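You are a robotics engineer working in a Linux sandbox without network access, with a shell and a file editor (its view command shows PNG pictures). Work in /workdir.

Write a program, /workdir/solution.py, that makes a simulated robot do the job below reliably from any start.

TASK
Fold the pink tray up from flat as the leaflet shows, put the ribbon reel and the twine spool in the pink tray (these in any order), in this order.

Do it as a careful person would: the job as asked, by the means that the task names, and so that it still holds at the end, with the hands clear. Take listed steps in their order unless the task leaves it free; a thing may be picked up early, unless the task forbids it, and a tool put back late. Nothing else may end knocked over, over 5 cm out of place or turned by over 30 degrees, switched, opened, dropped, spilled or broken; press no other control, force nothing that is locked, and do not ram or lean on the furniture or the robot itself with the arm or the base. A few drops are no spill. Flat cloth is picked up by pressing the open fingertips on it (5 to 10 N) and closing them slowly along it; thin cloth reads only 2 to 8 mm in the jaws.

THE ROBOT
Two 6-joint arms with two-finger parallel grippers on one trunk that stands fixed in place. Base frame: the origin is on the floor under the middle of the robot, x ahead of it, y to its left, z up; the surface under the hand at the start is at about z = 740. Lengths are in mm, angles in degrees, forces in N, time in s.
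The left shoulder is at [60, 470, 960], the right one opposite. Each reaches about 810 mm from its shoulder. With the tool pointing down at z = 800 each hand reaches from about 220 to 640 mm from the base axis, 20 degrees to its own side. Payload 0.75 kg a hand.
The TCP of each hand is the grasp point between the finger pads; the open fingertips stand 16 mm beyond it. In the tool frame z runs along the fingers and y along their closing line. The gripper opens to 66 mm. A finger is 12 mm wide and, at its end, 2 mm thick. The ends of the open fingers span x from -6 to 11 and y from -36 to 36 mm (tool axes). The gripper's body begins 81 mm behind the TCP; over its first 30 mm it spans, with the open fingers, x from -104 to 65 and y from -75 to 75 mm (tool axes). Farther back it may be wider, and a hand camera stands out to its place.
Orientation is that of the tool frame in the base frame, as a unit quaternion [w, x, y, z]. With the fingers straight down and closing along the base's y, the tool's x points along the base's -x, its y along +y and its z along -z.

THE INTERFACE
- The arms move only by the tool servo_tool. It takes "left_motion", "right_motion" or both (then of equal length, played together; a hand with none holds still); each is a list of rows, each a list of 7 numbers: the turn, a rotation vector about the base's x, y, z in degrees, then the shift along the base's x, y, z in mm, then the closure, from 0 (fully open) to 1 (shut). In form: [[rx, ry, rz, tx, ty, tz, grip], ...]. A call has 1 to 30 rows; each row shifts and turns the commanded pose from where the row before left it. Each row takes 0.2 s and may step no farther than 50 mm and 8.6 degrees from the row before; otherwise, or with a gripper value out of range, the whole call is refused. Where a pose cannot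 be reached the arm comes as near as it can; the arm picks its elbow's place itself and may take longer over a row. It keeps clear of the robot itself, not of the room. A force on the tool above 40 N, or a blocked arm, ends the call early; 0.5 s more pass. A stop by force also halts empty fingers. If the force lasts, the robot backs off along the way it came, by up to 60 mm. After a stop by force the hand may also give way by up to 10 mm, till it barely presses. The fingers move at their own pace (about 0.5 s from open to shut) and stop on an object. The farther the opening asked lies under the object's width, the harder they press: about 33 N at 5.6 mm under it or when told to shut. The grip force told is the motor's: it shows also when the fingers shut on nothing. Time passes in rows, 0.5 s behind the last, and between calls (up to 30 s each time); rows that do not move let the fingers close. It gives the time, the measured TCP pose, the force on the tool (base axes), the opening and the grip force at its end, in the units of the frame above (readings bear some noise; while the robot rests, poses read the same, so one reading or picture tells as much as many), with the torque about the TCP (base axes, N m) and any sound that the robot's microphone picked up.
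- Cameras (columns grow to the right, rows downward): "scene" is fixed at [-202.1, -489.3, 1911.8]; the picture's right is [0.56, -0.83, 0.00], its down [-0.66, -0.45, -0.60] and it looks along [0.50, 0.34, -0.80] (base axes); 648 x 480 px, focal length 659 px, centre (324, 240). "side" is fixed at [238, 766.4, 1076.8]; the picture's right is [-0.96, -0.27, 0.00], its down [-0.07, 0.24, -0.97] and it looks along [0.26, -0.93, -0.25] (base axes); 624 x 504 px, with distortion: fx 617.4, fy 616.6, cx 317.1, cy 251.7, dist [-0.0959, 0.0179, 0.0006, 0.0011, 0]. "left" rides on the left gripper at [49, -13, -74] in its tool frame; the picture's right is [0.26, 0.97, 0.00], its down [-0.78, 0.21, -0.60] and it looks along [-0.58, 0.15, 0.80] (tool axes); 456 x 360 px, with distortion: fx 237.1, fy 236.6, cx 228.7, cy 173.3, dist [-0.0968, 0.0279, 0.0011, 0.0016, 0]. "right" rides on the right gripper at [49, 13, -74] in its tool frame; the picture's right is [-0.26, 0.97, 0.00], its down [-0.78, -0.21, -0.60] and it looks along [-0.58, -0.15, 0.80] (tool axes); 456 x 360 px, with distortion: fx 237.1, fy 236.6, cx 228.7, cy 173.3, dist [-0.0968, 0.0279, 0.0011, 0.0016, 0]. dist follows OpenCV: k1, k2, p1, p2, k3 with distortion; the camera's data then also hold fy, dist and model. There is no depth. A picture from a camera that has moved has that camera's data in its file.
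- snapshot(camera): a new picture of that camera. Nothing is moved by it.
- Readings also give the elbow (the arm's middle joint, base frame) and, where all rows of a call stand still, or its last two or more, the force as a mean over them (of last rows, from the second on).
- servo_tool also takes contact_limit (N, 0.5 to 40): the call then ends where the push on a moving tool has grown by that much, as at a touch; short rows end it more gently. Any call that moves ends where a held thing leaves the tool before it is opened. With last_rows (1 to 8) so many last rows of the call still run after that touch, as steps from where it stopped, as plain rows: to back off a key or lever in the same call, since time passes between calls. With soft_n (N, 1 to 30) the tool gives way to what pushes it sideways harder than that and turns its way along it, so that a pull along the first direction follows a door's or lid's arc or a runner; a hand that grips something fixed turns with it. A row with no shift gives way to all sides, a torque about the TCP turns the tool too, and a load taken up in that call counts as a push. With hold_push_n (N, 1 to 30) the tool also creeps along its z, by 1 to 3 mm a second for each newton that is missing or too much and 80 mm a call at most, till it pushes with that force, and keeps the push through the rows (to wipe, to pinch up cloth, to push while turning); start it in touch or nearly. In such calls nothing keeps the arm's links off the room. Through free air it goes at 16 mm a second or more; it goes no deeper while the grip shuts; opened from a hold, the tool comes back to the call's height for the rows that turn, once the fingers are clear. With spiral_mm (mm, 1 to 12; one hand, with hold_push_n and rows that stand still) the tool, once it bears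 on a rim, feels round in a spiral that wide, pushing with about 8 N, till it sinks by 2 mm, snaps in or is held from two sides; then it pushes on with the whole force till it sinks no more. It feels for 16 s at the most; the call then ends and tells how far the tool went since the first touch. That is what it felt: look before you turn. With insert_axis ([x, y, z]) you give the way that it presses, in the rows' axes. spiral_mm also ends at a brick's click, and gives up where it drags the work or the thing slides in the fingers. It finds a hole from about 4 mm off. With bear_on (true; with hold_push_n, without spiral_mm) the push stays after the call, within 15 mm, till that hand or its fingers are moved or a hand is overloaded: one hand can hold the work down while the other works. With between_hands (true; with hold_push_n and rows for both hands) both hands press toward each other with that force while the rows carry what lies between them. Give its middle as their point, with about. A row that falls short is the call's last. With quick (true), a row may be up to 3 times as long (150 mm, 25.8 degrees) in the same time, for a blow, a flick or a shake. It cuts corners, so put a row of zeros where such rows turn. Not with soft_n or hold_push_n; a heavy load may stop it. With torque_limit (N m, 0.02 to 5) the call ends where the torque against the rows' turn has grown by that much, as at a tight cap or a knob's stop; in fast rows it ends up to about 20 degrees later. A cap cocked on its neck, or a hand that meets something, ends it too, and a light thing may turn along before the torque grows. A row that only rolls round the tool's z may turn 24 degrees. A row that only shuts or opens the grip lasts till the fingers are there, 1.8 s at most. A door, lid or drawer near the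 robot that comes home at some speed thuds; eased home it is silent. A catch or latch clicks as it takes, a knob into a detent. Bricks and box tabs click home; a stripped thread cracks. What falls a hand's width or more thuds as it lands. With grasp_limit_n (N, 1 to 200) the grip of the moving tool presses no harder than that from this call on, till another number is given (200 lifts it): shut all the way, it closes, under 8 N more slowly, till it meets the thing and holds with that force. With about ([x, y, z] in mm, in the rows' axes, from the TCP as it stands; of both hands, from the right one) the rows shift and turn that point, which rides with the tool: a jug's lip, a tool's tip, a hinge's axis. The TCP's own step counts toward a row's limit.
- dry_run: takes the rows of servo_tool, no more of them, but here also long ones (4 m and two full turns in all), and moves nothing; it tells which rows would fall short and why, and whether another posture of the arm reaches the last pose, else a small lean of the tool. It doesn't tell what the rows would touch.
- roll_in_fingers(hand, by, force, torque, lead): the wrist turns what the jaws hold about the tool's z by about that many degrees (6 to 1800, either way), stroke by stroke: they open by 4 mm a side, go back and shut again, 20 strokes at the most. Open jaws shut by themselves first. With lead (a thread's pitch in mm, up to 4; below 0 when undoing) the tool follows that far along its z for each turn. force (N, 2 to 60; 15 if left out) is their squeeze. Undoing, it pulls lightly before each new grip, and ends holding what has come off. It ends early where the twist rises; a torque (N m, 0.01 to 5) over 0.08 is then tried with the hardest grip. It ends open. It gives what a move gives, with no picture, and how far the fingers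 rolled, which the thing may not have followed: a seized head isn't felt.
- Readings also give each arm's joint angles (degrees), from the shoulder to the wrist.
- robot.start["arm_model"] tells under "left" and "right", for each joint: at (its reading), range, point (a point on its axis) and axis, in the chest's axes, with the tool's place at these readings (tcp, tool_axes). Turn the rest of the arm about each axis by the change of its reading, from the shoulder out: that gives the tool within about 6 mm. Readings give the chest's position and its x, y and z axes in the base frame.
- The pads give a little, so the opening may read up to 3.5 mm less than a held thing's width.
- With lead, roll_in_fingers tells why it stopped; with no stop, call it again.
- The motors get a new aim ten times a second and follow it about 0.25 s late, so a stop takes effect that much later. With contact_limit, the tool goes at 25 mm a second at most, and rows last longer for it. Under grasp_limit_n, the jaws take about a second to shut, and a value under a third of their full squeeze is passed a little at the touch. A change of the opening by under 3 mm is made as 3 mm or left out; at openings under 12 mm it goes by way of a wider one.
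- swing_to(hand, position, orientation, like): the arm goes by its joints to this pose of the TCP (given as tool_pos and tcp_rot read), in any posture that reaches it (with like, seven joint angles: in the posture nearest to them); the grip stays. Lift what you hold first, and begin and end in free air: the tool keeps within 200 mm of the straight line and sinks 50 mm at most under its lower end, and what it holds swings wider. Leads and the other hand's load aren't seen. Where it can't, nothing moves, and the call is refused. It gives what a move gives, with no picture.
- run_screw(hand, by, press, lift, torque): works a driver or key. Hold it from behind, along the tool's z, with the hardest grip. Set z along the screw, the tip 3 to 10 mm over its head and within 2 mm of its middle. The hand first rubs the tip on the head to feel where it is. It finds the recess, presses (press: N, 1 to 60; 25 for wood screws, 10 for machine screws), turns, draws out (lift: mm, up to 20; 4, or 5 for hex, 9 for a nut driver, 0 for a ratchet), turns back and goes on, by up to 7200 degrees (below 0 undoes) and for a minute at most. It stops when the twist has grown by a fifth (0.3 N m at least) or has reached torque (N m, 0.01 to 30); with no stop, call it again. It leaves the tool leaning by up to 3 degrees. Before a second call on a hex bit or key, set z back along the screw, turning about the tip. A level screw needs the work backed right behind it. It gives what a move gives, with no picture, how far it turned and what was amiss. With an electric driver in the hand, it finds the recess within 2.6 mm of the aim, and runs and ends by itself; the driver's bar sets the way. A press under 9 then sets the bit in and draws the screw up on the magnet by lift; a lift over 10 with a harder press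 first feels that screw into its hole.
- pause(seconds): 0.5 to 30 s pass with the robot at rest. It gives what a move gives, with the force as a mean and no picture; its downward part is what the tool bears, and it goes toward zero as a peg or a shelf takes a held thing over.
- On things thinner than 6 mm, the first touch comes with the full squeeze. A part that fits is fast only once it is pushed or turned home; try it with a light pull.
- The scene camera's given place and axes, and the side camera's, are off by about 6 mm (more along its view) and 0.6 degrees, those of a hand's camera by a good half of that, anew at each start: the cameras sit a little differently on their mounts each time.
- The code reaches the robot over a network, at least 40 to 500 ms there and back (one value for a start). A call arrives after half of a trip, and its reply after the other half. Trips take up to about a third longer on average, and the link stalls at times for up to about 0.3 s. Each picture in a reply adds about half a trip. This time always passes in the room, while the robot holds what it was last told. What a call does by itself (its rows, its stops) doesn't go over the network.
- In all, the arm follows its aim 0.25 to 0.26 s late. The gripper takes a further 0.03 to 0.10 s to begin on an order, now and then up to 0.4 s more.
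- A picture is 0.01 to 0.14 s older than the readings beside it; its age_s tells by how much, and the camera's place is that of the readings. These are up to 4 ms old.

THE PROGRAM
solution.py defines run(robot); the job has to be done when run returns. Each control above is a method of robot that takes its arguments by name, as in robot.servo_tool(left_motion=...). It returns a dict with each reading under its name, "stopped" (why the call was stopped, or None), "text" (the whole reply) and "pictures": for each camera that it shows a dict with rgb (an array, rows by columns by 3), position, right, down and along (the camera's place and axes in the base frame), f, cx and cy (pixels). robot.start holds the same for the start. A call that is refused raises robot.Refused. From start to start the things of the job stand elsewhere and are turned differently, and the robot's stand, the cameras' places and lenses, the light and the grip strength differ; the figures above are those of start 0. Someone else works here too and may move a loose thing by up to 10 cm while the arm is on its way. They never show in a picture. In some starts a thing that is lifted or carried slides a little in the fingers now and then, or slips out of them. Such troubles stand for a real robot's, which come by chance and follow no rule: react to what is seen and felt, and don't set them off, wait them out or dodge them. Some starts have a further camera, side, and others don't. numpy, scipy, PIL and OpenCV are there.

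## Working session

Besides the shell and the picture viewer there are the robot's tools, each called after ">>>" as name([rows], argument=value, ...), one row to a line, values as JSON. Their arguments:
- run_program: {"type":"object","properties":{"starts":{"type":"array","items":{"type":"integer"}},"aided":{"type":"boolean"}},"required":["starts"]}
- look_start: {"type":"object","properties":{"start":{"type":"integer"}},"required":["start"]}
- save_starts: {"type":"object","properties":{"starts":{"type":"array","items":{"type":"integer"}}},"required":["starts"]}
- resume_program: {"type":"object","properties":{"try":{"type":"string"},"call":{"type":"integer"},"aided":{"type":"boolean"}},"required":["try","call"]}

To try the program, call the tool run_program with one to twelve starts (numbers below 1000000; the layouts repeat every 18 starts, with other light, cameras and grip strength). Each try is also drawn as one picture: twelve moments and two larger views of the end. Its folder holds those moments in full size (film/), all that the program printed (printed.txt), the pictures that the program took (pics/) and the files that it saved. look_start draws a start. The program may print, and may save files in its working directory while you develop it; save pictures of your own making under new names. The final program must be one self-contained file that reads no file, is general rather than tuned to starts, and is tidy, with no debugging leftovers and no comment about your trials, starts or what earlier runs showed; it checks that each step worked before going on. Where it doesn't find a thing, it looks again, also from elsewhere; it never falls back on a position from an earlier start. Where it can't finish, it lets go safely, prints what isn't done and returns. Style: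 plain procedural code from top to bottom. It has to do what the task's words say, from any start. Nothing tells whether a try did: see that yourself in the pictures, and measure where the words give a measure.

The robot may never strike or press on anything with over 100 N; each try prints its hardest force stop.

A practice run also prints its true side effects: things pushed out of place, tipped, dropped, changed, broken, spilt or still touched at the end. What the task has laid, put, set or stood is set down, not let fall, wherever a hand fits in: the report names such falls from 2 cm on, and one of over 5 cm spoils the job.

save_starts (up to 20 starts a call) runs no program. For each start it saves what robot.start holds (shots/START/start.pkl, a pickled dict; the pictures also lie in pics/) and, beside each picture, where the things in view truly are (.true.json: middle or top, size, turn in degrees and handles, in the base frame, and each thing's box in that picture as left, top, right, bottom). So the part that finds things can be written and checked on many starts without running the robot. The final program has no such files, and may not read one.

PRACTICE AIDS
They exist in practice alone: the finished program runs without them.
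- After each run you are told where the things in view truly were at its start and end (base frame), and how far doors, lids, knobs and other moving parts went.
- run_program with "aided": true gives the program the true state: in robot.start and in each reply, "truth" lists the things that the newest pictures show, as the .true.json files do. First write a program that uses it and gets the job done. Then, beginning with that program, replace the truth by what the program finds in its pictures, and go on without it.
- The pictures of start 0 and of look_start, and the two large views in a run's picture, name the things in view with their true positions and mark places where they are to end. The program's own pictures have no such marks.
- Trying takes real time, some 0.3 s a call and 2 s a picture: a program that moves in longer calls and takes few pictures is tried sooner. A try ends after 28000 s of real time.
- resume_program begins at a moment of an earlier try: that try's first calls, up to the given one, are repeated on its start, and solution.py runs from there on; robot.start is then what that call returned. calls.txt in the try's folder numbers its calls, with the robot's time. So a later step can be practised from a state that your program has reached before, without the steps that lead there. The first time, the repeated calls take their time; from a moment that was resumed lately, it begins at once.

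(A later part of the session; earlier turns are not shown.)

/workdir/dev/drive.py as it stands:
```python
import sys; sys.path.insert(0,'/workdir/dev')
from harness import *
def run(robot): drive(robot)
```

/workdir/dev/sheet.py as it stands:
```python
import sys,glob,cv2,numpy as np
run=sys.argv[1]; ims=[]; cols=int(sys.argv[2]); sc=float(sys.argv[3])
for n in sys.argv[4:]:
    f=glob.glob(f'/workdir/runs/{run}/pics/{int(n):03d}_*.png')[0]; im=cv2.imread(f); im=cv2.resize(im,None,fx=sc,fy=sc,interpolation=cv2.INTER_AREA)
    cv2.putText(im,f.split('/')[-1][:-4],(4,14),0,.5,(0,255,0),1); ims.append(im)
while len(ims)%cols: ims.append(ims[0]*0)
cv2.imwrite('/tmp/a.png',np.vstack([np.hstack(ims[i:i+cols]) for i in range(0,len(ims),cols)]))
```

View /tmp/a.png

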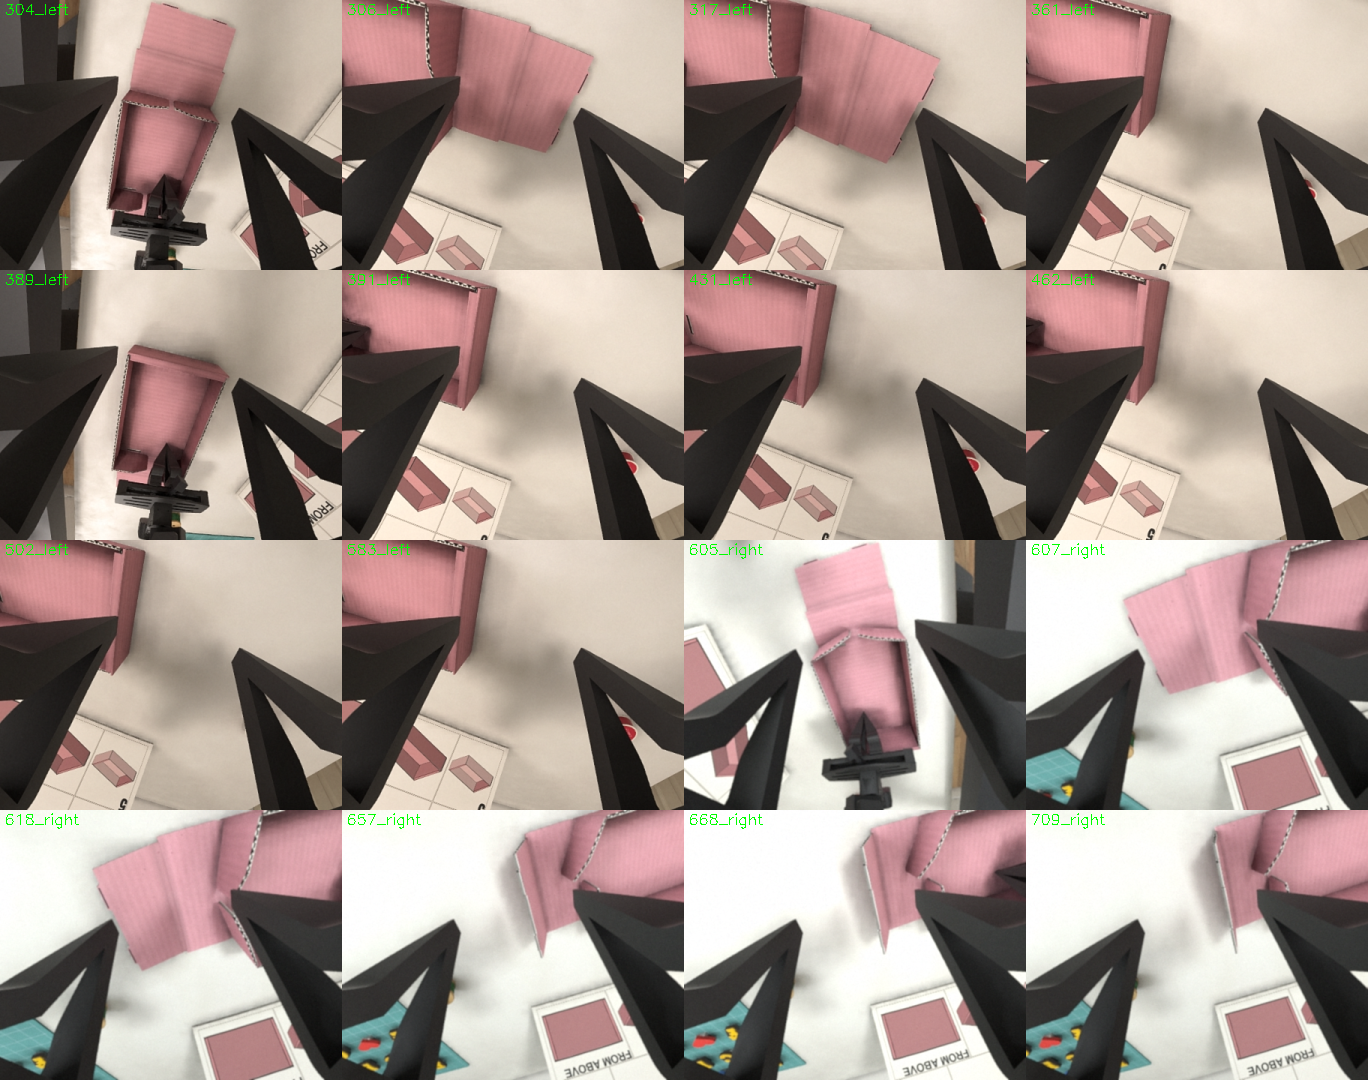

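```bash
cd /workdir; python3 dev/sheet.py 070_start243 3 1.0 202 217 231 235 281 373 453 595 605; timeout 550 python3 dev/record.py 070_start243; cat /tmp/g1.py; python3 /tmp/g1.py 070_start243 180 400
```

```text
import sys; sys.path.insert(0,'/workdir/dev')
from replay import *
run=sys.argv[1]; lo,hi=map(int,sys.argv[2:4])
for l in pickle.load(open(f'dev/cache/{run}_looks.pkl','rb')):
    if lo<=l['n']<=hi:
        names=['x','y','yaw']+[n for c in l['choices'] for n in c[0]]
        print(l['n'],l['by'],l['tries'],' '.join(f'{short(n)}={l["got"][n]:.0f}' for n in names))
180 fold_wall 1 x=389 y=-17 yaw=0 wn=93 enL=-32 enR=-32
184 bring_tray 1 x=390 y=-17 yaw=0
194 bring_tray 1 x=350 y=-10 yaw=0
202 fold_ears 1 x=349 y=-9 yaw=0 wf=90 efR=-25 wn=92 enR=-32
217 fold_ears 1 x=349 y=-10 yaw=0 wf=83 efR=94 wn=92 enR=-32
231 fold_ears 1 x=349 y=-10 yaw=0 wf=83 efR=94 wn=85 enR=86
235 bring_tray 1 x=350 y=-10 yaw=0
244 fold_ears 1 x=350 y=-12 yaw=0 wf=83 efL=-25 wn=85 enL=-32
258 fold_ears 1 x=350 y=-11 yaw=0 wf=81 efL=94 wn=85 enL=-32
273 fold_ears 1 x=350 y=-11 yaw=0 wf=81 efL=88 wn=84 enL=88
277 end_stands 1 x=349 y=-10 yaw=-0 oL=-0 tL=-1 iL=-0
281 bring_tray 1 x=350 y=-11 yaw=0
289 stand_walls 1 x=351 y=-9 yaw=0 wf=81 wn=84
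304 stand_walls 1 x=350 y=-9 yaw=0 wf=91 wn=90
306 raise_flap 1 x=350 y=-9 yaw=-0 oL=-1 tL=-1 iL=0
317 raise_flap 1 x=349 y=-9 yaw=0 oL=10 tL=-1 iL=2
361 end_stands 1 x=353 y=-4 yaw=0 oL=73 tL=56 iL=38
369 end_stands 1 x=352 y=-4 yaw=0
373 end_stands 1 x=352 y=-3 yaw=-0 oR=1 tR=-2 iR=0
380 bring_tray 1 x=352 y=-3 yaw=-0070_start243 out of step at 55
```

View /tmp/a.png

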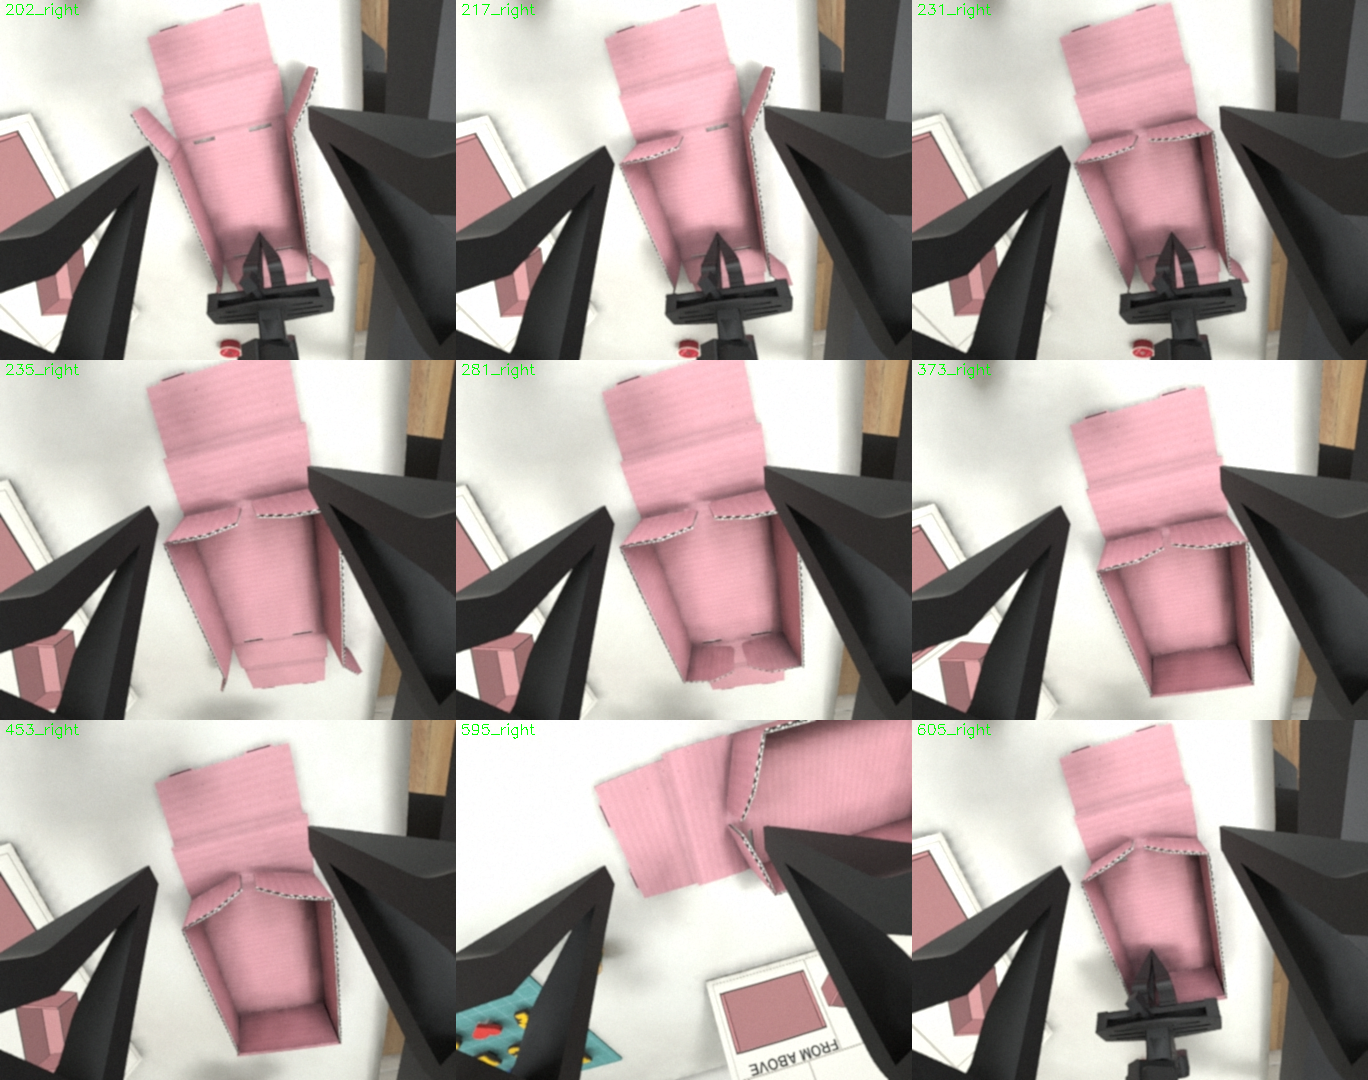

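```bash
cd /workdir; cp dev/drive.py solution.py; python3 dev/sheet.py 070_start243 3 1.0 361 369 389 431 438 460 502 504 585
```

```text
(no output)
```

View /tmp/a.png

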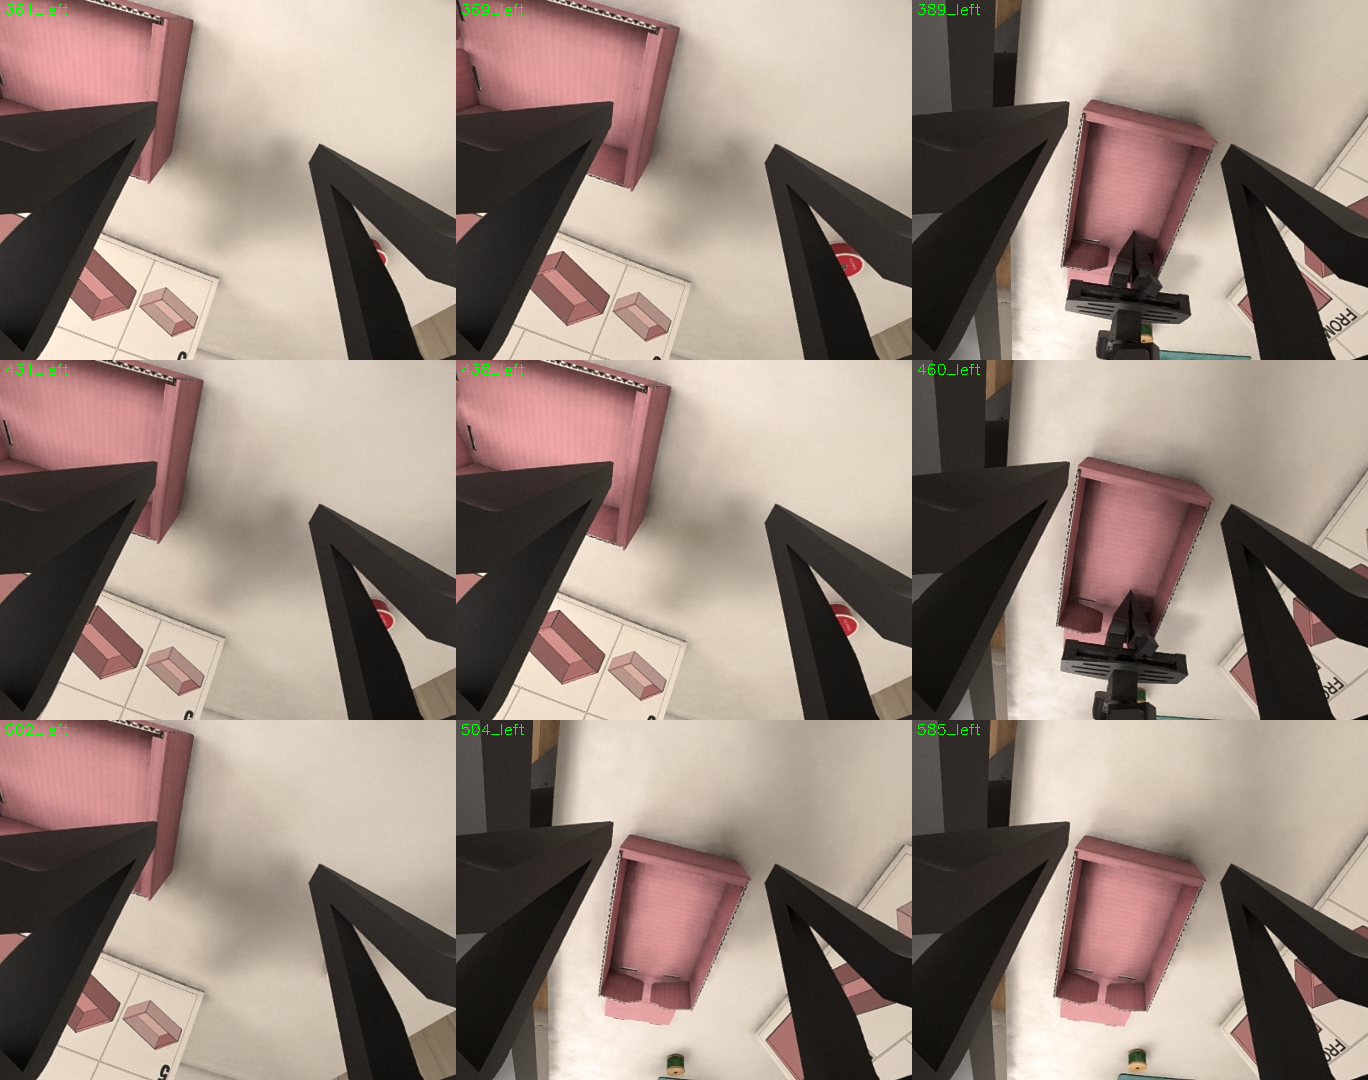

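>>> run_program(starts=[243,236], aided=true)

```text
start 243: the program ran to its end; ended at 863 s after 456 calls; force stops 0; side effects: none; picture: runs/071_start243/film.png
truly, at the start (base frame, mm): pink tray middle [352.0, 71.0, 741.0], turned -97.0 degrees; ribbon reel middle [463.0, 372.0, 750.0], turned -128.0 degrees; pink tray inside top [356.0, 71.0, 743.0], turned -97.0 degrees; twine spool middle [458.0, -329.0, 755.0], turned 75.0 degrees; pink tray left outer wall middle [370.0, 207.0, 741.0], turned to 0.0 degrees (shut 90.0, open 0.0); pink tray left wall top middle [374.0, 240.0, 741.0], turned to 0.0 degrees (shut 90.0, open 0.0); pink tray left inner wall middle [378.0, 271.0, 741.0], turned to 0.0 degrees (shut 90.0, open 0.0); pink tray right wall top middle [330.0, -97.0, 741.0], turned to 0.0 degrees (shut 90.0, open 0.0); pink tray right inner wall middle [326.0, -129.0, 741.0], turned to 0.0 degrees (shut 90.0, open 0.0); pink tray left front ear middle [276.0, 217.0, 741.0], turned to 0.0 degrees (shut 90.0, open 0.0); pink tray left back ear middle [463.0, 192.0, 741.0], turned to 0.0 degrees (shut 90.0, open 0.0); pink tray right outer wall middle [334.0, -65.0, 741.0], turned to 0.0 degrees (shut 90.0, open 0.0); pink tray right back ear middle [428.0, -75.0, 741.0], turned to 0.0 degrees (shut 90.0, open 0.0); pink tray right front ear middle [241.0, -50.0, 741.0], turned to 0.0 degrees (shut 90.0, open 0.0); pink tray front wall middle [257.0, 83.0, 741.0], turned to 0.0 degrees (shut 90.0, open 0.0); pink tray back wall middle [447.0, 59.0, 741.0], turned to 0.0 degrees (shut 90.0, open 0.0)
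truly, at the end (base frame, mm): pink tray middle [346.0, -11.0, 741.0], turned -89.0 degrees; ribbon reel middle [345.0, 28.0, 753.0], turned -128.0 degrees; pink tray inside top [350.0, -11.0, 743.0], turned -89.0 degrees; twine spool middle [346.0, -52.0, 758.0], turned 75.0 degrees; pink tray right wall top middle [347.0, -116.0, 800.0], turned to 89.7 degrees (shut 90.0, open 0.0); foam sticker f middle [540.0, -473.0, 754.0], turned -90.0 degrees; pink tray left wall top middle [344.0, 94.0, 800.0], turned to 90.5 degrees (shut 90.0, open 0.0); pink tray right outer wall middle [347.0, -120.0, 771.0], turned to 89.5 degrees (shut 90.0, open 0.0); pink tray right back ear middle [384.0, -116.0, 769.0], turned to 89.6 degrees (shut 90.0, open 0.0); pink tray right inner wall middle [347.0, -113.0, 771.0], turned to 89.6 degrees (shut 90.0, open 0.0); pink tray right front ear middle [310.0, -117.0, 770.0], turned to 89.6 degrees (shut 90.0, open 0.0); pink tray left outer wall middle [344.0, 97.0, 771.0], turned to 89.5 degrees (shut 90.0, open 0.0); pink tray left back ear middle [380.0, 94.0, 769.0], turned to 89.6 degrees (shut 90.0, open 0.0); pink tray left inner wall middle [344.0, 90.0, 771.0], turned to 88.8 degrees (shut 90.0, open 0.0); red foam heart middle [537.0, -539.0, 754.0], turned -90.0 degrees; pink tray left front ear middle [307.0, 93.0, 770.0], turned to 89.6 degrees (shut 90.0, open 0.0)
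truly, parts that move: pink tray left outer wall turns from 90 (shut) to 0 (open) degrees: 0 at the start, 0 to 90.5 on the way, 89.5 at the end; pink tray left wall top turns from 90 (shut) to 0 (open) degrees: 0 at the start, -0.2 to 100 on the way, 90.5 at the end; pink tray left inner wall turns from 90 (shut) to 0 (open) degrees: 0 at the start, 0 to 110.2 on the way, 88.8 at the end; pink tray right wall top turns from 90 (shut) to 0 (open) degrees: 0 at the start, -0.1 to 99.7 on the way, 89.7 at the end; pink tray right inner wall turns from 90 (shut) to 0 (open) degrees: 0 at the start, 0 to 111.4 on the way, 89.6 at the end; pink tray left front ear turns from 90 (shut) to 0 (open) degrees: 0 at the start, -57.9 to 151 on the way, 89.6 at the end; pink tray left back ear turns from 90 (shut) to 0 (open) degrees: 0 at the start, -48.9 to 152.9 on the way, 89.6 at the end; pink tray right outer wall turns from 90 (shut) to 0 (open) degrees: 0 at the start, 0 to 90.5 on the way, 89.5 at the end
The tray is folded, and the ribbon reel and the twine spool are in it.

start 236: the program ran to its end; ended at 860 s after 458 calls; force stops 0; side effects: none; picture: runs/071_start236/film.png
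truly, at the start (base frame, mm): pink tray middle [357.0, 17.0, 741.0], turned 66.0 degrees; ribbon reel middle [393.0, 383.0, 750.0], turned -88.0 degrees; pink tray inside top [354.0, 18.0, 743.0], turned 66.0 degrees; twine spool middle [383.0, -289.0, 755.0], turned 73.0 degrees; pink tray left front ear middle [389.0, -145.0, 741.0], turned to 0.0 degrees (shut 90.0, open 0.0); pink tray left outer wall middle [301.0, -109.0, 741.0], turned to 0.0 degrees (shut 90.0, open 0.0); pink tray left wall top middle [288.0, -139.0, 741.0], turned to 0.0 degrees (shut 90.0, open 0.0); pink tray front wall middle [445.0, -22.0, 741.0], turned to 0.0 degrees (shut 90.0, open 0.0); pink tray left inner wall middle [275.0, -168.0, 741.0], turned to 0.0 degrees (shut 90.0, open 0.0); pink tray left back ear middle [216.0, -68.0, 741.0], turned to 0.0 degrees (shut 90.0, open 0.0); pink tray back wall middle [270.0, 56.0, 741.0], turned to 0.0 degrees (shut 90.0, open 0.0); pink tray right front ear middle [498.0, 101.0, 741.0], turned to 0.0 degrees (shut 90.0, open 0.0); pink tray right back ear middle [326.0, 178.0, 741.0], turned to 0.0 degrees (shut 90.0, open 0.0); card tray leaflet middle [627.0, 88.0, 873.0], turned -98.0 degrees; pink tray right outer wall middle [413.0, 142.0, 741.0], turned to 0.0 degrees (shut 90.0, open 0.0); pink tray right wall top middle [427.0, 172.0, 741.0], turned to 0.0 degrees (shut 90.0, open 0.0)
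truly, at the end (base frame, mm): pink tray middle [350.0, -10.0, 741.0], turned 90.0 degrees; ribbon reel middle [350.0, 30.0, 753.0], turned -88.0 degrees; pink tray inside top [346.0, -10.0, 743.0], turned 90.0 degrees; twine spool middle [349.0, -51.0, 758.0], turned 72.0 degrees; foam sticker f middle [490.0, -473.0, 754.0], turned -90.0 degrees; pink tray left wall top middle [350.0, -115.0, 800.0], turned to 90.3 degrees (shut 90.0, open 0.0); pink tray right wall top middle [350.0, 95.0, 799.0], turned to 90.7 degrees (shut 90.0, open 0.0); pink tray left outer wall middle [350.0, -118.0, 771.0], turned to 89.5 degrees (shut 90.0, open 0.0); pink tray left front ear middle [386.0, -115.0, 769.0], turned to 89.6 degrees (shut 90.0, open 0.0); pink tray left inner wall middle [350.0, -111.0, 771.0], turned to 89.0 degrees (shut 90.0, open 0.0); foam sticker p middle [568.0, -473.0, 754.0], turned -90.0 degrees; red foam heart middle [487.0, -539.0, 754.0], turned -90.0 degrees; pink tray right outer wall middle [350.0, 99.0, 771.0], turned to 89.5 degrees (shut 90.0, open 0.0); pink tray left back ear middle [313.0, -115.0, 769.0], turned to 89.6 degrees (shut 90.0, open 0.0); pink tray right front ear middle [387.0, 95.0, 769.0], turned to 89.6 degrees (shut 90.0, open 0.0); pink tray right inner wall middle [350.0, 91.0, 771.0], turned to 88.6 degrees (shut 90.0, open 0.0)
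truly, parts that move: pink tray left front ear turns from 90 (shut) to 0 (open) degrees: 0 at the start, -54.1 to 150.5 on the way, 89.6 at the end; pink tray left outer wall turns from 90 (shut) to 0 (open) degrees: 0 at the start, 0 to 90.5 on the way, 89.5 at the end; pink tray left wall top turns from 90 (shut) to 0 (open) degrees: 0 at the start, -0.2 to 99.7 on the way, 90.3 at the end; pink tray front wall turns from 90 (shut) to 0 (open) degrees: 0 at the start, 0 to 153.5 on the way, 90.6 at the end; pink tray left inner wall turns from 90 (shut) to 0 (open) degrees: 0 at the start, 0 to 111.6 on the way, 89 at the end; pink tray left back ear turns from 90 (shut) to 0 (open) degrees: 0 at the start, -57.2 to 146.7 on the way, 89.6 at the end; pink tray back wall turns from 90 (shut) to 0 (open) degrees: 0 at the start, 0 to 154.3 on the way, 90.2 at the end; pink tray right front ear turns from 90 (shut) to 0 (open) degrees: 0 at the start, -54.1 to 152.9 on the way, 89.6 at the end
The tray is folded, and the ribbon reel and the twine spool are in it.
```

```bash
cd /workdir; cp dev/main.py solution.py; for s in 243 236; do echo == $s; sed -n '/fold_the_left_ears/,/fold_the_right_end/p' runs/071_start$s/log.txt | cut -c1-170; done
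```

```text
== 243
MARK fold_the_left_ears t515.4 real534
 look v47 t517 q1.08 x=350/344 y=-12/-12 yaw=-0/1 oL=1/0 tL=-2/-0 iL=-1/0 | enL=90 efL=90 efR=90 enR=89 wn=84 wf=81
 look v48 t524 q1.08 x=351/344 y=-11/-12 yaw=-0/1 | enL=90 efL=90 efR=90 enR=89 wn=84 wf=81
 look v49 t537 q1.07 x=352/345 y=-10/-10 yaw=0/1 wf=81/81 wn=84/84 | enL=90 efL=90 efR=90 enR=89
 look v50 t560 q1.07 x=351/345 y=-10/-10 yaw=0/1 wf=91/91 wn=90/90 | enL=90 efL=90 efR=90 enR=89
 look v51 t562 q1.08 x=351/345 y=-10/-10 yaw=-0/1 oL=-1/0 tL=-1/-0 iL=0/0 | enL=90 efL=90 efR=90 enR=89 wn=90 wf=91
 look v52 t585 q1.08 x=351/345 y=-12/-11 yaw=0/1 oL=9/9 tL=-0/3 iL=2/0 | enL=90 efL=90 efR=89 enR=89 wn=90 wf=91
  STOP stopped in row 1 (left hand): the held thing left the tool; the commanded pose is now the measured one
  heard click, click
 latch_end t628 x=345 y=-10 yaw=1 oL=90 tL=80 iL=99 enL=90 efL=90 efR=89 enR=88 wn=90 wf=91 |l [-10 69 81] e[1 -0 -2] F[1 -0 -5] g38
 look v53 t637 q1.07 x=352/345 y=-9/-10 yaw=1/1 oL=90/90 tL=90/80 iL=90/99 | enL=90 efL=90 efR=89 enR=88 wn=90 wf=91
 look v54 t640 q1.08 x=351/345 y=-9/-10 yaw=-0/1 | oL=90 tL=80 iL=99 enL=90 efL=90 efR=89 enR=88 wn=90 wf=91
 press_end t652 x=345 y=-9 yaw=1 oL=90 tL=90 iL=89 enL=90 efL=90 efR=89 enR=88 wn=90 wf=91 |l [2 100 111] e[2 -3 0] F[0 0 -5] g0
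MARK fold_the_left_end t654.6 real703
 look v55 t657 q1.08 x=352/345 y=-9/-9 yaw=-0/1 oR=1/-0 tR=-2/0 iR=-0/-0 | oL=90 tL=90 iL=89 enL=90 efL=90 efR=89 enR=88 wn=90 wf=91
 look v56 t662 q1.07 x=353/345 y=-9/-9 yaw=-0/1 | oL=90 tL=90 iL=89 enL=90 efL=90 efR=89 enR=88 wn=90 wf=91
 look v57 t673 q1.08 x=352/345 y=-10/-10 yaw=-0/1 wf=92/91 wn=89/90 | oL=90 tL=90 iL=89 enL=90 efL=90 efR=89 enR=88
 look v58 t675 q1.07 x=352/345 y=-9/-10 yaw=-0/1 oR=0/0 tR=-1/0 iR=0/-0 | oL=90 tL=90 iL=89 enL=90 efL=90 efR=89 enR=88 wn=90 wf=91
 look v59 t698 q1.07 x=351/345 y=-8/-9 yaw=-0/0 oR=8/8 tR=-2/4 iR=6/0 | oL=90 tL=90 iL=89 enL=90 efL=90 efR=89 enR=88 wn=90 wf=91
  STOP stopped in row 1 (right hand): the held thing left the tool; the commanded pose is now the measured one
  heard click, click
 latch_end t741 x=345 y=-11 yaw=1 oL=90 tL=90 iL=89 tR=80 iR=99 enL=90 efL=90 oR=90 efR=90 enR=90 wn=90 wf=91 |r [-14 73 80] e[-2 4 -2] F[1 -1 -4] g38
 look v60 t750 q1.06 x=354/346 y=-10/-11 yaw=-0/1 oR=90/90 tR=89/80 iR=90/99 | oL=90 tL=90 iL=89 enL=90 efL=90 efR=90 enR=90 wn=90 wf=91
 look v61 t753 q1.08 x=351/346 y=-12/-11 yaw=0/1 | oL=90 tL=90 iL=89 tR=80 iR=99 enL=90 efL=90 oR=90 efR=90 enR=90 wn=90 wf=91
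 press_end t765 x=346 y=-11 yaw=1 oL=90 tL=90 iL=89 tR=90 iR=90 enL=90 efL=90 oR=90 efR=90 enR=90 wn=90 wf=91 |r [0 101 111] e[0 -2 0] F[1 -0 -4] g0
MARK fold_the_right_end t767.5 real865
== 236
MARK fold_the_left_ears t514.1 real519
 look v47 t516 q1.07 x=350/349 y=-9/-12 yaw=-0/0 oL=1/0 tL=-2/-0 iL=-1/0 | efR=90 wf=80 enR=88 wn=85 efL=91 enL=90
 look v48 t523 q1.07 x=352/349 y=-10/-12 yaw=0/0 | efR=90 wf=80 enR=88 wn=85 efL=91 enL=90
 look v49 t535 q1.07 x=352/349 y=-9/-12 yaw=0/0 wf=80/80 wn=85/85 | efR=90 enR=88 efL=91 enL=90
 look v50 t558 q1.07 x=352/349 y=-9/-12 yaw=0/0 wf=91/91 wn=91/90 | efR=90 enR=87 efL=91 enL=90
 look v51 t561 q1.08 x=350/349 y=-10/-12 yaw=-0/0 oL=-1/0 tL=-0/-0 iL=0/0 | efR=90 wf=91 enR=87 wn=90 efL=91 enL=90
 look v52 t584 q1.07 x=351/349 y=-10/-12 yaw=0/0 oL=10/10 tL=-1/-0 iL=1/0 | efR=90 wf=91 enR=87 wn=90 efL=91 enL=90
  STOP stopped in row 1 (left hand): the held thing left the tool; the commanded pose is now the measured one
  STOP stopped in row 1 (left hand): the held thing left the tool; the commanded pose is now the measured one
  heard click, click
 latch_end t626 x=350 y=-10 efR=90 wf=91 enR=87 wn=90 efL=90 enL=90 oL=90 tL=80 iL=99 |l [-12 70 81] e[-1 2 -2] F[-1 1 -5] g38
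 look v53 t635 q1.04 x=353/350 y=-7/-10 yaw=0/0 oL=90/90 tL=90/80 iL=90/99 | efR=90 wf=91 enR=87 wn=90 efL=90 enL=90
 look v54 t638 q1.07 x=353/350 y=-6/-10 yaw=-0/0 | efR=90 wf=91 enR=87 wn=90 efL=90 enL=90 oL=90 tL=80 iL=99
 press_end t650 x=350 y=-10 efR=90 wf=91 enR=87 wn=90 efL=90 enL=90 oL=90 tL=91 iL=89 |l [-0 102 111] e[-0 -1 -0] F[-1 1 -4] g0
MARK fold_the_left_end t652.5 real683
 look v55 t655 q1.05 x=354/350 y=-8/-10 yaw=-0/0 oR=0/0 tR=-2/0 iR=-0/-0 | efR=90 wf=91 enR=87 wn=90 efL=90 enL=90 oL=90 tL=91 iL=89
 look v56 t660 q1.06 x=354/350 y=-8/-10 yaw=-0/0 | efR=90 wf=91 enR=87 wn=90 efL=90 enL=90 oL=90 tL=91 iL=89
 look v57 t671 q1.06 x=352/350 y=-11/-10 yaw=-0/0 wf=91/91 wn=91/90 | efR=90 enR=87 efL=90 enL=90 oL=90 tL=91 iL=89
 look v58 t673 q1.05 x=352/350 y=-7/-10 yaw=0/0 oR=-0/0 tR=-1/0 iR=-0/-0 | efR=90 wf=91 enR=87 wn=90 efL=90 enL=90 oL=90 tL=91 iL=89
 look v59 t696 q1.05 x=351/349 y=-6/-9 yaw=0/-1 oR=10/10 tR=-2/-0 iR=1/0 | efR=90 wf=91 enR=87 wn=90 efL=90 enL=90 oL=90 tL=91 iL=89
  STOP stopped in row 1 (right hand): the held thing left the tool; the commanded pose is now the measured one
  heard click, click
 latch_end t737 x=350 y=-10 efR=90 oR=90 tR=80 wf=91 iR=99 enR=90 wn=90 efL=90 enL=90 oL=90 tL=91 iL=89 |r [-11 71 81] e[0 2 -2] F[-0 0 -5] g38
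 look v60 t747 q1.01 x=354/350 y=-9/-10 yaw=-1/0 oR=100/90 tR=90/80 iR=90/99 | efR=90 wf=91 enR=90 wn=90 efL=90 enL=90 oL=90 tL=91 iL=89
 look v61 t750 q1.07 x=354/350 y=-10/-10 yaw=0/0 | efR=90 oR=90 tR=80 wf=91 iR=99 enR=90 wn=90 efL=90 enL=90 oL=90 tL=91 iL=89
 press_end t762 x=350 y=-10 efR=90 oR=90 tR=90 wf=91 iR=89 enR=90 wn=90 efL=90 enL=90 oL=90 tL=91 iL=89 |r [0 102 111] e[0 -1 0] F[0 -0 -4] g0
MARK fold_the_right_end t764.4 real832
```

```bash
cd /workdir; cat dev/p/b_vision.py
```

```text
# ---------------------------------------------------------------- seeing the tray

def mirrored(outline):
    return outline + [(-v, u) for v, u in outline[::-1]]


def make_panels():
    """The blank's panels, parents first: name, parent, a point on the hinge, its axis, and the outline."""
    panels = [('base', None, (0, 0, 0), (0, 0, 0), mirrored([(WALL_HINGE, -OUTER_HINGE), (WALL_HINGE, OUTER_HINGE)]))]
    for side in (FAR, NEAR):
        edge = WALL_HINGE + WALL_HEIGHT
        outline = [(WALL_HINGE, -EAR_HINGE), (edge, -EAR_HINGE), (edge, EAR_HINGE), (WALL_HINGE, EAR_HINGE)]
        panels.append((('wall', side), 'base', (side * WALL_HINGE, 0, 0), (0, -side, 0), np.array(outline) * [side, 1]))
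    for hand, end in SIDE.items():
        chain = [(('outer', hand), 'base', OUTER_HINGE, mirrored([(67.5, OUTER_HINGE), (67.5, TOP_HINGE)])),
                 (('top', hand), ('outer', hand), TOP_HINGE, mirrored([(64.1, TOP_HINGE), (64.1, INNER_HINGE)])),
                 (('inner', hand), ('top', hand), INNER_HINGE, mirrored(INNER_OUTLINE))]
        chain += [(('ear', side, hand), ('wall', side), EAR_HINGE, np.array(EAR_OUTLINE) * [side, 1])
                  for side in (FAR, NEAR)]
        panels += [(name, parent, (0, end * hinge, 0), (end, 0, 0), np.array(outline) * [1, end])
                   for name, parent, hinge, outline in chain]
    return [SimpleNamespace(name=name, parent=parent, hinge=np.array(hinge), axis=np.array(axis),
                            outline=np.array(outline)) for name, parent, hinge, axis, outline in panels]


def edge_samples(outline, spacing):
    """Points along an outline, each with the direction out of it."""
    following = np.roll(outline, -1, 0)
    sense = np.sign((outline[:, 0] * following[:, 1] - outline[:, 1] * following[:, 0]).sum())
    samples = []
    for start, end in zip(outline, following):
        count, along = int(np.linalg.norm(end - start) / spacing), unit(end - start)
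        samples += [[*(start + (end - start) * (k + 0.5) / count), sense * along[1], -sense * along[0]]
                    for k in range(count)]
    return np.array(samples)


PANELS = make_panels()
HINGES = [panel.name for panel in PANELS[1:]]
RIMS = np.array([[number, *sample] for number, panel in enumerate(PANELS) for sample in edge_samples(panel.outline, 6)])
SLOTS = np.array([[0, *sample * [1, 1, -1, -1]] for v in (1, -1) for u in (1, -1)
                  for sample in edge_samples(np.array(SLOT_OUTLINE) * [v, u], 4.4)])


def place_panels(tray):
    """Each panel's transform from the flat blank's mid-plane to the base frame."""
    frames = {None: pose_matrix(pose_of(tray)) @ transform(np.eye(3), [0, 0, HALF_CARD])}
    for panel in PANELS:
        rotation = turn(panel.axis * tray.get(panel.name, 0))
        frames[panel.name] = frames[panel.parent] @ transform(rotation, panel.hinge - rotation @ panel.hinge)
    return np.array([frames[panel.name] for panel in PANELS])


def camera_mount(hand, errors):
    """A hand camera's transform in the tool frame. An arm's errors are six of its joint readings,
    and three each of its camera's place and turn."""
    side = SIDE[hand]
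    axes = np.array([[0.2564 * side, -0.7756, -0.5768], [0.9666, 0.2057 * side, 0.153 * side], [0, -0.5968, 0.8024]])
    return transform(turn(errors[9:]) @ axes, errors[6:9] + [48.55, -12.93 * side, -73.8])


def camera_pose(hand, joints, errors):
    place, rotation = forward(hand, joints + errors[:6])[:2]
    return transform(rotation, place) @ camera_mount(hand, errors)


def take_view(hand):
    """A hand camera's picture, undistorted, with its colours reckoned against the table's. Each pixel votes for the
    tray where it is pink, or pink washed out by bright light, and against it elsewhere. The fingers, which stay dark
    in all views, and other black things hide what lies behind them; glossy and glaring spots tell little."""
    arm = world.arms[hand]
    shot = world.robot.snapshot(camera=hand)['pictures'][hand]
    lens = np.array([[shot['f'], 0, shot['cx'] - 0.5], [0, shot.get('fy', shot['f']), shot['cy'] - 0.5], [0, 0, 1]])
    rgb = cv2.undistort(np.asarray(shot['rgb'], np.float32), lens, np.array(shot.get('dist', np.zeros(5))))
    glare = rgb[..., 0] > 235
    if arm.balance is None:
        bright = rgb[rgb[..., 1] > np.percentile(rgb[..., 1], 70)]
        arm.balance = np.median(bright[:, 1:2] / (bright + 1e-3), axis=0)
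    rgb = rgb * arm.balance
    if len(world.series) < 2:
        arm.brightest = np.maximum(arm.brightest, rgb.mean(2))
    soft = cv2.GaussianBlur(rgb, (0, 0), 0.8) + 4
    red, blue = np.log(soft[..., 0] / soft[..., 1]), np.log(soft[..., 2] / soft[..., 1])
    tinted = abs(soft[..., 0] - soft[..., 1]) > 13
    pink = tinted & (red > 0.17) & (red < 1) & (blue > -0.1)
    black = (arm.brightest < 0.55 * np.median(arm.brightest)) | (rgb.max(2) < 85) & ~tinted
    hidden = cv2.dilate(cv2.morphologyEx(black.astype(np.uint8), cv2.MORPH_OPEN, np.ones((7, 7))), np.ones((5, 5)))
    glossy = (red > 0.08) & (red < 1) & (blue > -0.03)
    washed = ~pink & (rgb[..., 0] > 0.92 * np.percentile(rgb[..., 0], 99.5)) & (red > 0.04) & (blue > 0)
    washed = ndimage.binary_opening(washed & (red + blue > 0.09), np.ones((4, 4)))
    votes = np.select([hidden > 0, pink, washed, glossy | glare], [0, 1, 0.5, -0.35], -1).astype(np.float32)
    pinkness = np.where(ndimage.binary_dilation(washed), 50, rgb[..., 0] - rgb[..., 1])
    joints = read_joints(hand)
    return SimpleNamespace(hand=hand, joints=joints, camera=camera_pose(hand, joints, arm.errors), lens=lens, rgb=rgb,
                           red=red, blue=blue, hidden=hidden, votes=votes, pinkness=pinkness)


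def pixels(view, points):
    """Pixels of points in the camera's axes."""
    return points[..., :2] / np.maximum(points[..., 2:], 1) * view.lens[[0, 1], [0, 1]] + view.lens[:2, 2]


def facing_panels(view, tray):
    """Each panel's transform from the face that the camera sees to the camera's axes."""
    frames = np.linalg.inv(view.camera) @ place_panels(tray)
    normals = frames[:, :3, 2]
    frames[:, :3, 3] -= HALF_CARD * normals * np.sign((normals * frames[:, :3, 3]).sum(1))[:, None]
    return frames[:, :3][:, :, [0, 1, 3]]


def silhouette(view, tray, first=0):
    """The pixels that the tray's panels cover, from the one with that number on."""
    mask = np.zeros(view.votes.shape, np.uint8)
    for panel, frame in list(zip(PANELS, facing_panels(view, tray)))[first:]:
        corners = panel.outline @ frame[:, :2].T + frame[:, 2]
        ahead = []
        for start, end in zip(corners, np.roll(corners, -1, 0)):
            if start[2] > 20:
                ahead.append(start)
            if (start[2] > 20) != (end[2] > 20):
                ahead.append(start + (end - start) * (20 - start[2]) / (end[2] - start[2]))
        if ahead:
            cv2.fillPoly(mask, [(pixels(view, np.array(ahead)) * 8).round().astype(np.int32)], 1, shift=3)
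    return mask


def cover(view, tray):
    """Pink pixels less other pixels under the tray's silhouette."""
    return float((silhouette(view, tray) * view.votes).sum())


def overlap(view, tray):
    """How well the tray's silhouette and the pink in and around it agree, from 0 to 1."""
    inside, pink = silhouette(view, tray), view.votes > 0
    near = cv2.dilate(inside, np.ones((41, 41), np.uint8))
    return (inside * pink).sum() / max((near * pink + inside * np.maximum(-view.votes, 0)).sum(), 3000)


def sample_points(view, tray, samples):
    """Points on panels (panel number, v, u) in the camera's axes."""
    frames = facing_panels(view, tray)[samples[:, 0].astype(int)]
    return np.einsum('nij,nj->ni', frames[:, :, :2], samples[:, 1:3]) + frames[:, :, 2]


def read(image, spots, order=0, outside=0):
    return ndimage.map_coordinates(image, [spots[..., 1], spots[..., 0]], order=order, cval=outside)


def find_edges(view, tray, reach):
    """Search so many pixels to either side of the tray's outline for where the pink ends.
    Gives the samples found, their pixels and normals, and how many were looked for."""
    samples = np.vstack([RIMS, SLOTS])
    points = sample_points(view, tray, samples)
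    spots = pixels(view, points)
    along = pixels(view, sample_points(view, tray, samples[:, :3] + samples[:, [0, 4, 3]] * [0, 1, -1])) - spots
    along /= np.linalg.norm(along, axis=1)[:, None] + 1e-9
    normals = along[:, ::-1] * [1, -1]
    outward = pixels(view, sample_points(view, tray, samples[:, :3] + samples[:, [0, 3, 4]] * [0, 1, 1])) - spots
    normals *= np.sign((outward * normals).sum(1))[:, None]
    beside = spots + 3 * normals
    covered = np.where(np.arange(len(samples)) < len(RIMS), read(silhouette(view, tray), beside, outside=1),
                       read(silhouette(view, tray, 1), beside, outside=1))
    keep = (points[:, 2] > 25) & (covered == 0) & (read(view.hidden, spots, outside=1) == 0)
    samples, spots, along, normals = samples[keep], spots[keep], along[keep], normals[keep]

    offsets = np.arange(-reach - 2, reach + 2.1, 0.5)
    lines = spots[:, None] + normals[:, None] * offsets[:, None]
    profiles = sum(read(view.pinkness, lines + k * along[:, None], 1) for k in (-1, 0, 1)) / 3
    drops = -2 * ndimage.gaussian_filter1d(profiles, 1.5, axis=1, order=1)
    drops[ndimage.maximum_filter1d(read(view.hidden, lines, outside=1), 7, axis=1) > 0] = 0
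    drops[:, :3] = drops[:, -3:] = 0
    best = np.argmax(drops * (1 - 0.3 * abs(offsets) / (reach + 2)), axis=1).clip(1, len(offsets) - 2)
    before, peak, after = (drops[np.arange(len(best)), best + k] for k in (-1, 0, 1))
    shift = offsets[best] + 0.5 * np.clip(0.5 * (before - after) / np.minimum(before - 2 * peak + after, -1e-6), -1, 1)
    good = (peak > 4) & (before > 0) & (after > 0)
    return samples[good], (spots + normals * shift[:, None])[good], normals[good], len(samples)


def fit_tray(view, tray, spreads, reaches):
    """Fit the tray's outline to a view, changing the values that spreads names by about so much.
    Gives the tray, the covariance of those values and the share of the outline that matches."""
    names, spread = list(spreads), np.array(list(spreads.values()), float)
    start = values = np.array([tray[name] for name in names], float)
    for reach in reaches:
        samples, spots, normals, sought = find_edges(view, {**tray, **dict(zip(names, values))}, reach)

        def misfit(trial):
            drawn = pixels(view, sample_points(view, {**tray, **dict(zip(names, trial))}, samples))
            return np.r_[((drawn - spots) * normals).sum(1), (trial - start) / spread * max(reach / 2, 2)]

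        result = least_squares(misfit, values, bounds=(start - 3 * spread, start + 3 * spread), loss='cauchy',
                               f_scale=max(reach / 5, 0.7), max_nfev=15)
        values = result.x
    match = (abs(result.fun[:len(samples)]) < 1.5).sum() / max(sought, 40)
    covariance = np.linalg.inv(result.jac.T @ result.jac / 4 + np.diag(0.1 / spread ** 2))
    return {**tray, **dict(zip(names, values))}, covariance, match


def trace_ear(view, tray, name):
    """The angle of an ear whose grey cut edge shows against the pink. Where it doesn't, or where the ear is seen to
    stick out beyond the tray, the angle as given."""
    around = cv2.morphologyEx(view.red, cv2.MORPH_CLOSE, np.ones((9, 9)))
    grey = cv2.GaussianBlur((around - view.red) / (np.maximum(around, 0) + 0.1), (0, 0), 1.2) * (1 - view.hidden)
    number = HINGES.index(name) + 1
    edge = np.insert(np.linspace(*PANELS[number].outline[1:3], 12)[3:], 0, number, axis=1)
    drawn = {angle: pixels(view, sample_points(view, {**tray, name: angle}, edge)) for angle in range(10, 130, 2)}
    clarity, angle = max((np.percentile(read(grey, drawn[angle] + (0, shift), 1), 35), angle)
                         for angle in drawn for shift in (-3, 0, 3))
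    sticks_out = cover(view, tray) - cover(view, {**tray, name: angle}) > 100
    return angle if clarity > 0.1 and not sticks_out else tray[name]


def from_above(view, image, corner, cell, size, height):
    """A view's image laid onto a square grid that lies so high over the table; 0 where the camera doesn't see."""
    into_base = np.array([[cell, 0, corner[0]], [0, cell, corner[1]], [0, 0, TABLE + height], [0, 0, 1]])
    ground = np.linalg.inv(view.camera)[:3] @ into_base
    grid = np.dstack([*np.meshgrid(np.arange(size), np.arange(size)), np.ones((size, size))]) @ ground.T
    return read(image.astype(np.float32), pixels(view, grid), 1) * (grid[..., 2] > 20)


def search_tray(view, tray):
    """The tray, folded as given, slid and turned on the table to where it covers most pink."""
    cell, corner = 5.0, np.array([-200, -600])
    votes = from_above(view, view.votes, corner, cell, 240, 0)
    within_reach = np.zeros(votes.shape, np.uint8)
    within_reach[55:185, 80:162] = 1
    best = (-np.inf, tray)
    for yaw in range(-60, 61, 4):
        stamp = np.zeros((111, 111), np.uint8)
        for panel, frame in zip(PANELS, place_panels({**tray, **dict(zip(POSE, (0, 0, 0, 0, 0, yaw)))})):
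            corners = panel.outline @ frame[:2, :2].T + frame[:2, 3]
            cv2.fillPoly(stamp, [(corners / cell + 55).round().astype(np.int32)], 1)
        _, score, _, spot = cv2.minMaxLoc(cv2.filter2D(votes, -1, stamp.astype(np.float32)), within_reach)
        if score > best[0]:
            best = (score, {**tray, **dict(zip(POSE, (*(corner + cell * np.array(spot)), TABLE, 0, 0, yaw)))})
    return best[1]
```

```bash
cd /workdir; cat dev/looks.py; cat /tmp/h2.py /tmp/h3.py; ls dev/cache | grep looks | tr '\n' ' '
```

```text
"""All recorded looks, rebuilt for offline checks: yields (tag, view, prior, choices, reference)."""
import sys,glob,pickle,re,os
sys.path.insert(0,'/workdir/dev')
import replay as R, harness as H, numpy as np
M=R.M
def runs(): return sorted(os.path.basename(f)[:-10] for f in glob.glob('/workdir/dev/cache/*_looks.pkl'))+sorted(os.path.basename(d) for d in glob.glob('/workdir/runs/067_*'))
def choices_for(names,h):
    if any(n[0]=='o' for n in names): return 'flap',[M.flap_shapes(h)]
    e=[n for n in names if n[0]=='e']; w=[n for n in names if n[0]=='w']
    if len(w)==1: return 'fold_wall',list(M.wall_shapes(1 if w[0]=='wf' else -1,*M.HANDS))
    if e: return 'fold_ears',[*M.wall_shapes(1,h),*M.wall_shapes(-1,h)]
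    if w: return 'stand_walls',[M.angles(60,100,('wall',1)),M.angles(60,100,('wall',-1))]
    return 'pose',[]
def looks(run,kinds=None):
    if run.startswith('067'):
        R.M.world.robot=R.Fake()
        for l in open(f'/workdir/runs/{run}/log.txt'):
            m=re.match(r' look v(\d+) t\d+ q\S+ ([^|]*)',l)
            if not m or int(m[1])>80: continue
            d=pickle.load(open(f'/workdir/runs/{run}/v{int(m[1]):03d}.pkl','rb')); kind,ch=choices_for([x.split('=')[0] for x in m[2].split()][3:],d['cam'])
            if kinds and kind not in kinds: continue
            M.world.tray=d['tray']; M.world.arms=d['arms']; M.world.reply=d['reply']; M.world.series=[0,0]; M.world.robot.shot=d['pic']
            yield (run,int(m[1]),kind),M.take_view(d['cam']),d['tray'],ch,{**d['tray'],**dict.fromkeys(M.HINGES,0),**H.true_tray(d['truth'])}
    else:
        S=R.setup(run)
        for l in pickle.load(open(f'/workdir/dev/cache/{run}_looks.pkl','rb')):
            if not l['ok'] or l['tries']>1: continue
            kind,ch=choices_for([R.short(n) for c in l['choices'] for n in c[0]],l['hand'])
            if l['by']=='fold_wall': kind,ch='fold_wall',list(M.wall_shapes(list(l['choices'][0][0])[0][1],*M.HANDS))
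            if kinds and kind not in kinds: continue
            M.world.arms[l['hand']].errors=l['errors']; M.world.tray=l['prior']
            yield (run,l['n'],kind),R.get(S,l['n']),l['prior'],ch,l['got']
def fit(v,prior,ch):
    tr,q=M.measure(v,prior,ch)
    for g in (prior,tr):
        if q<.99: tr,q=max((tr,q),M.measure(v,M.search_tray(v,g),ch),key=lambda f:f[1])
    return tr,q
import sys; sys.path.insert(0,'/workdir/dev')
from looks import *
from multiprocessing import Pool
import cv2
tv=M.take_view
def take(h):
    v=tv(h); var=sys.argv[1]
    if var=='A':
        raw=v.rgb[...,0]; bright=raw>0.92*np.percentile(raw,99.5)
        washed=bright&(v.red>0.04)&(v.red+v.blue>0.09)&(v.blue>0)&(v.hidden==0)
        v.votes[washed]=np.maximum(v.votes[washed],0.5); v.pinkness=np.maximum(v.pinkness,cv2.GaussianBlur(washed*np.float32(50),(0,0),.7)-1000*(cv2.dilate(washed.astype(np.uint8),np.ones((3,3)))==0)).astype(np.float32)
    return v
M.take_view=take
def job(run):
    out=[]
    for tag,v,prior,ch,ref in looks(run):
        tr,q=fit(v,prior,ch); out.append((tag,{n:(tr[n],ref[n]) for n in ['x','y','yaw']+[n for c in ch for n in c[0]]},q))
    return out
if __name__=='__main__':
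    A=sum(Pool(2).map(job,runs(),1),[]); pickle.dump(A,open(f'/tmp/reg{sys.argv[1]}.pkl','wb'))
import pickle,sys,numpy as np
sys.path.insert(0,'/workdir/dev'); from replay import short
A,B=(pickle.load(open(f'/tmp/reg{k}.pkl','rb')) for k in sys.argv[1:3]); print(len(A),'q',np.percentile([a[2] for a in A],[0,1,5,50]),np.percentile([a[2] for a in B],[0,1,5,50]))
for a,b in zip(A,B):
    d={n:(a[1][n][0],b[1][n][0],a[1][n][1]) for n in a[1] if abs(a[1][n][0]-b[1][n][0])>(2.5 if n in('x','y','yaw') else 15 if n[0] in('ear','top','inner') else 5)}
    if d or b[2]<a[2]-.03: print(a[0][0][:3],a[0][0][9:],*a[0][1:],'q%.2f/%.2f'%(a[2],b[2]),' '.join('%s=%.0f/%.0f/%.0f'%(short(n),*x) for n,x in d.items()))
066_start198_looks.pkl 066_start199_looks.pkl 066_start200_looks.pkl 066_start201_looks.pkl 066_start202_looks.pkl 066_start203_looks.pkl 066_start205_looks.pkl 066_start206_looks.pkl 066_start207_looks.pkl 066_start212_looks.pkl 066_start213_looks.pkl 066_start215_looks.pkl 069_start220_looks.pkl 069_start221_looks.pkl 069_start222_looks.pkl 069_start223_looks.pkl 069_start224_looks.pkl 069_start225_looks.pkl 069_start226_looks.pkl 069_start227_looks.pkl 069_start228_looks.pkl 069_start229_looks.pkl 069_start230_looks.pkl 069_start231_looks.pkl 070_start243_looks.pkl 
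```

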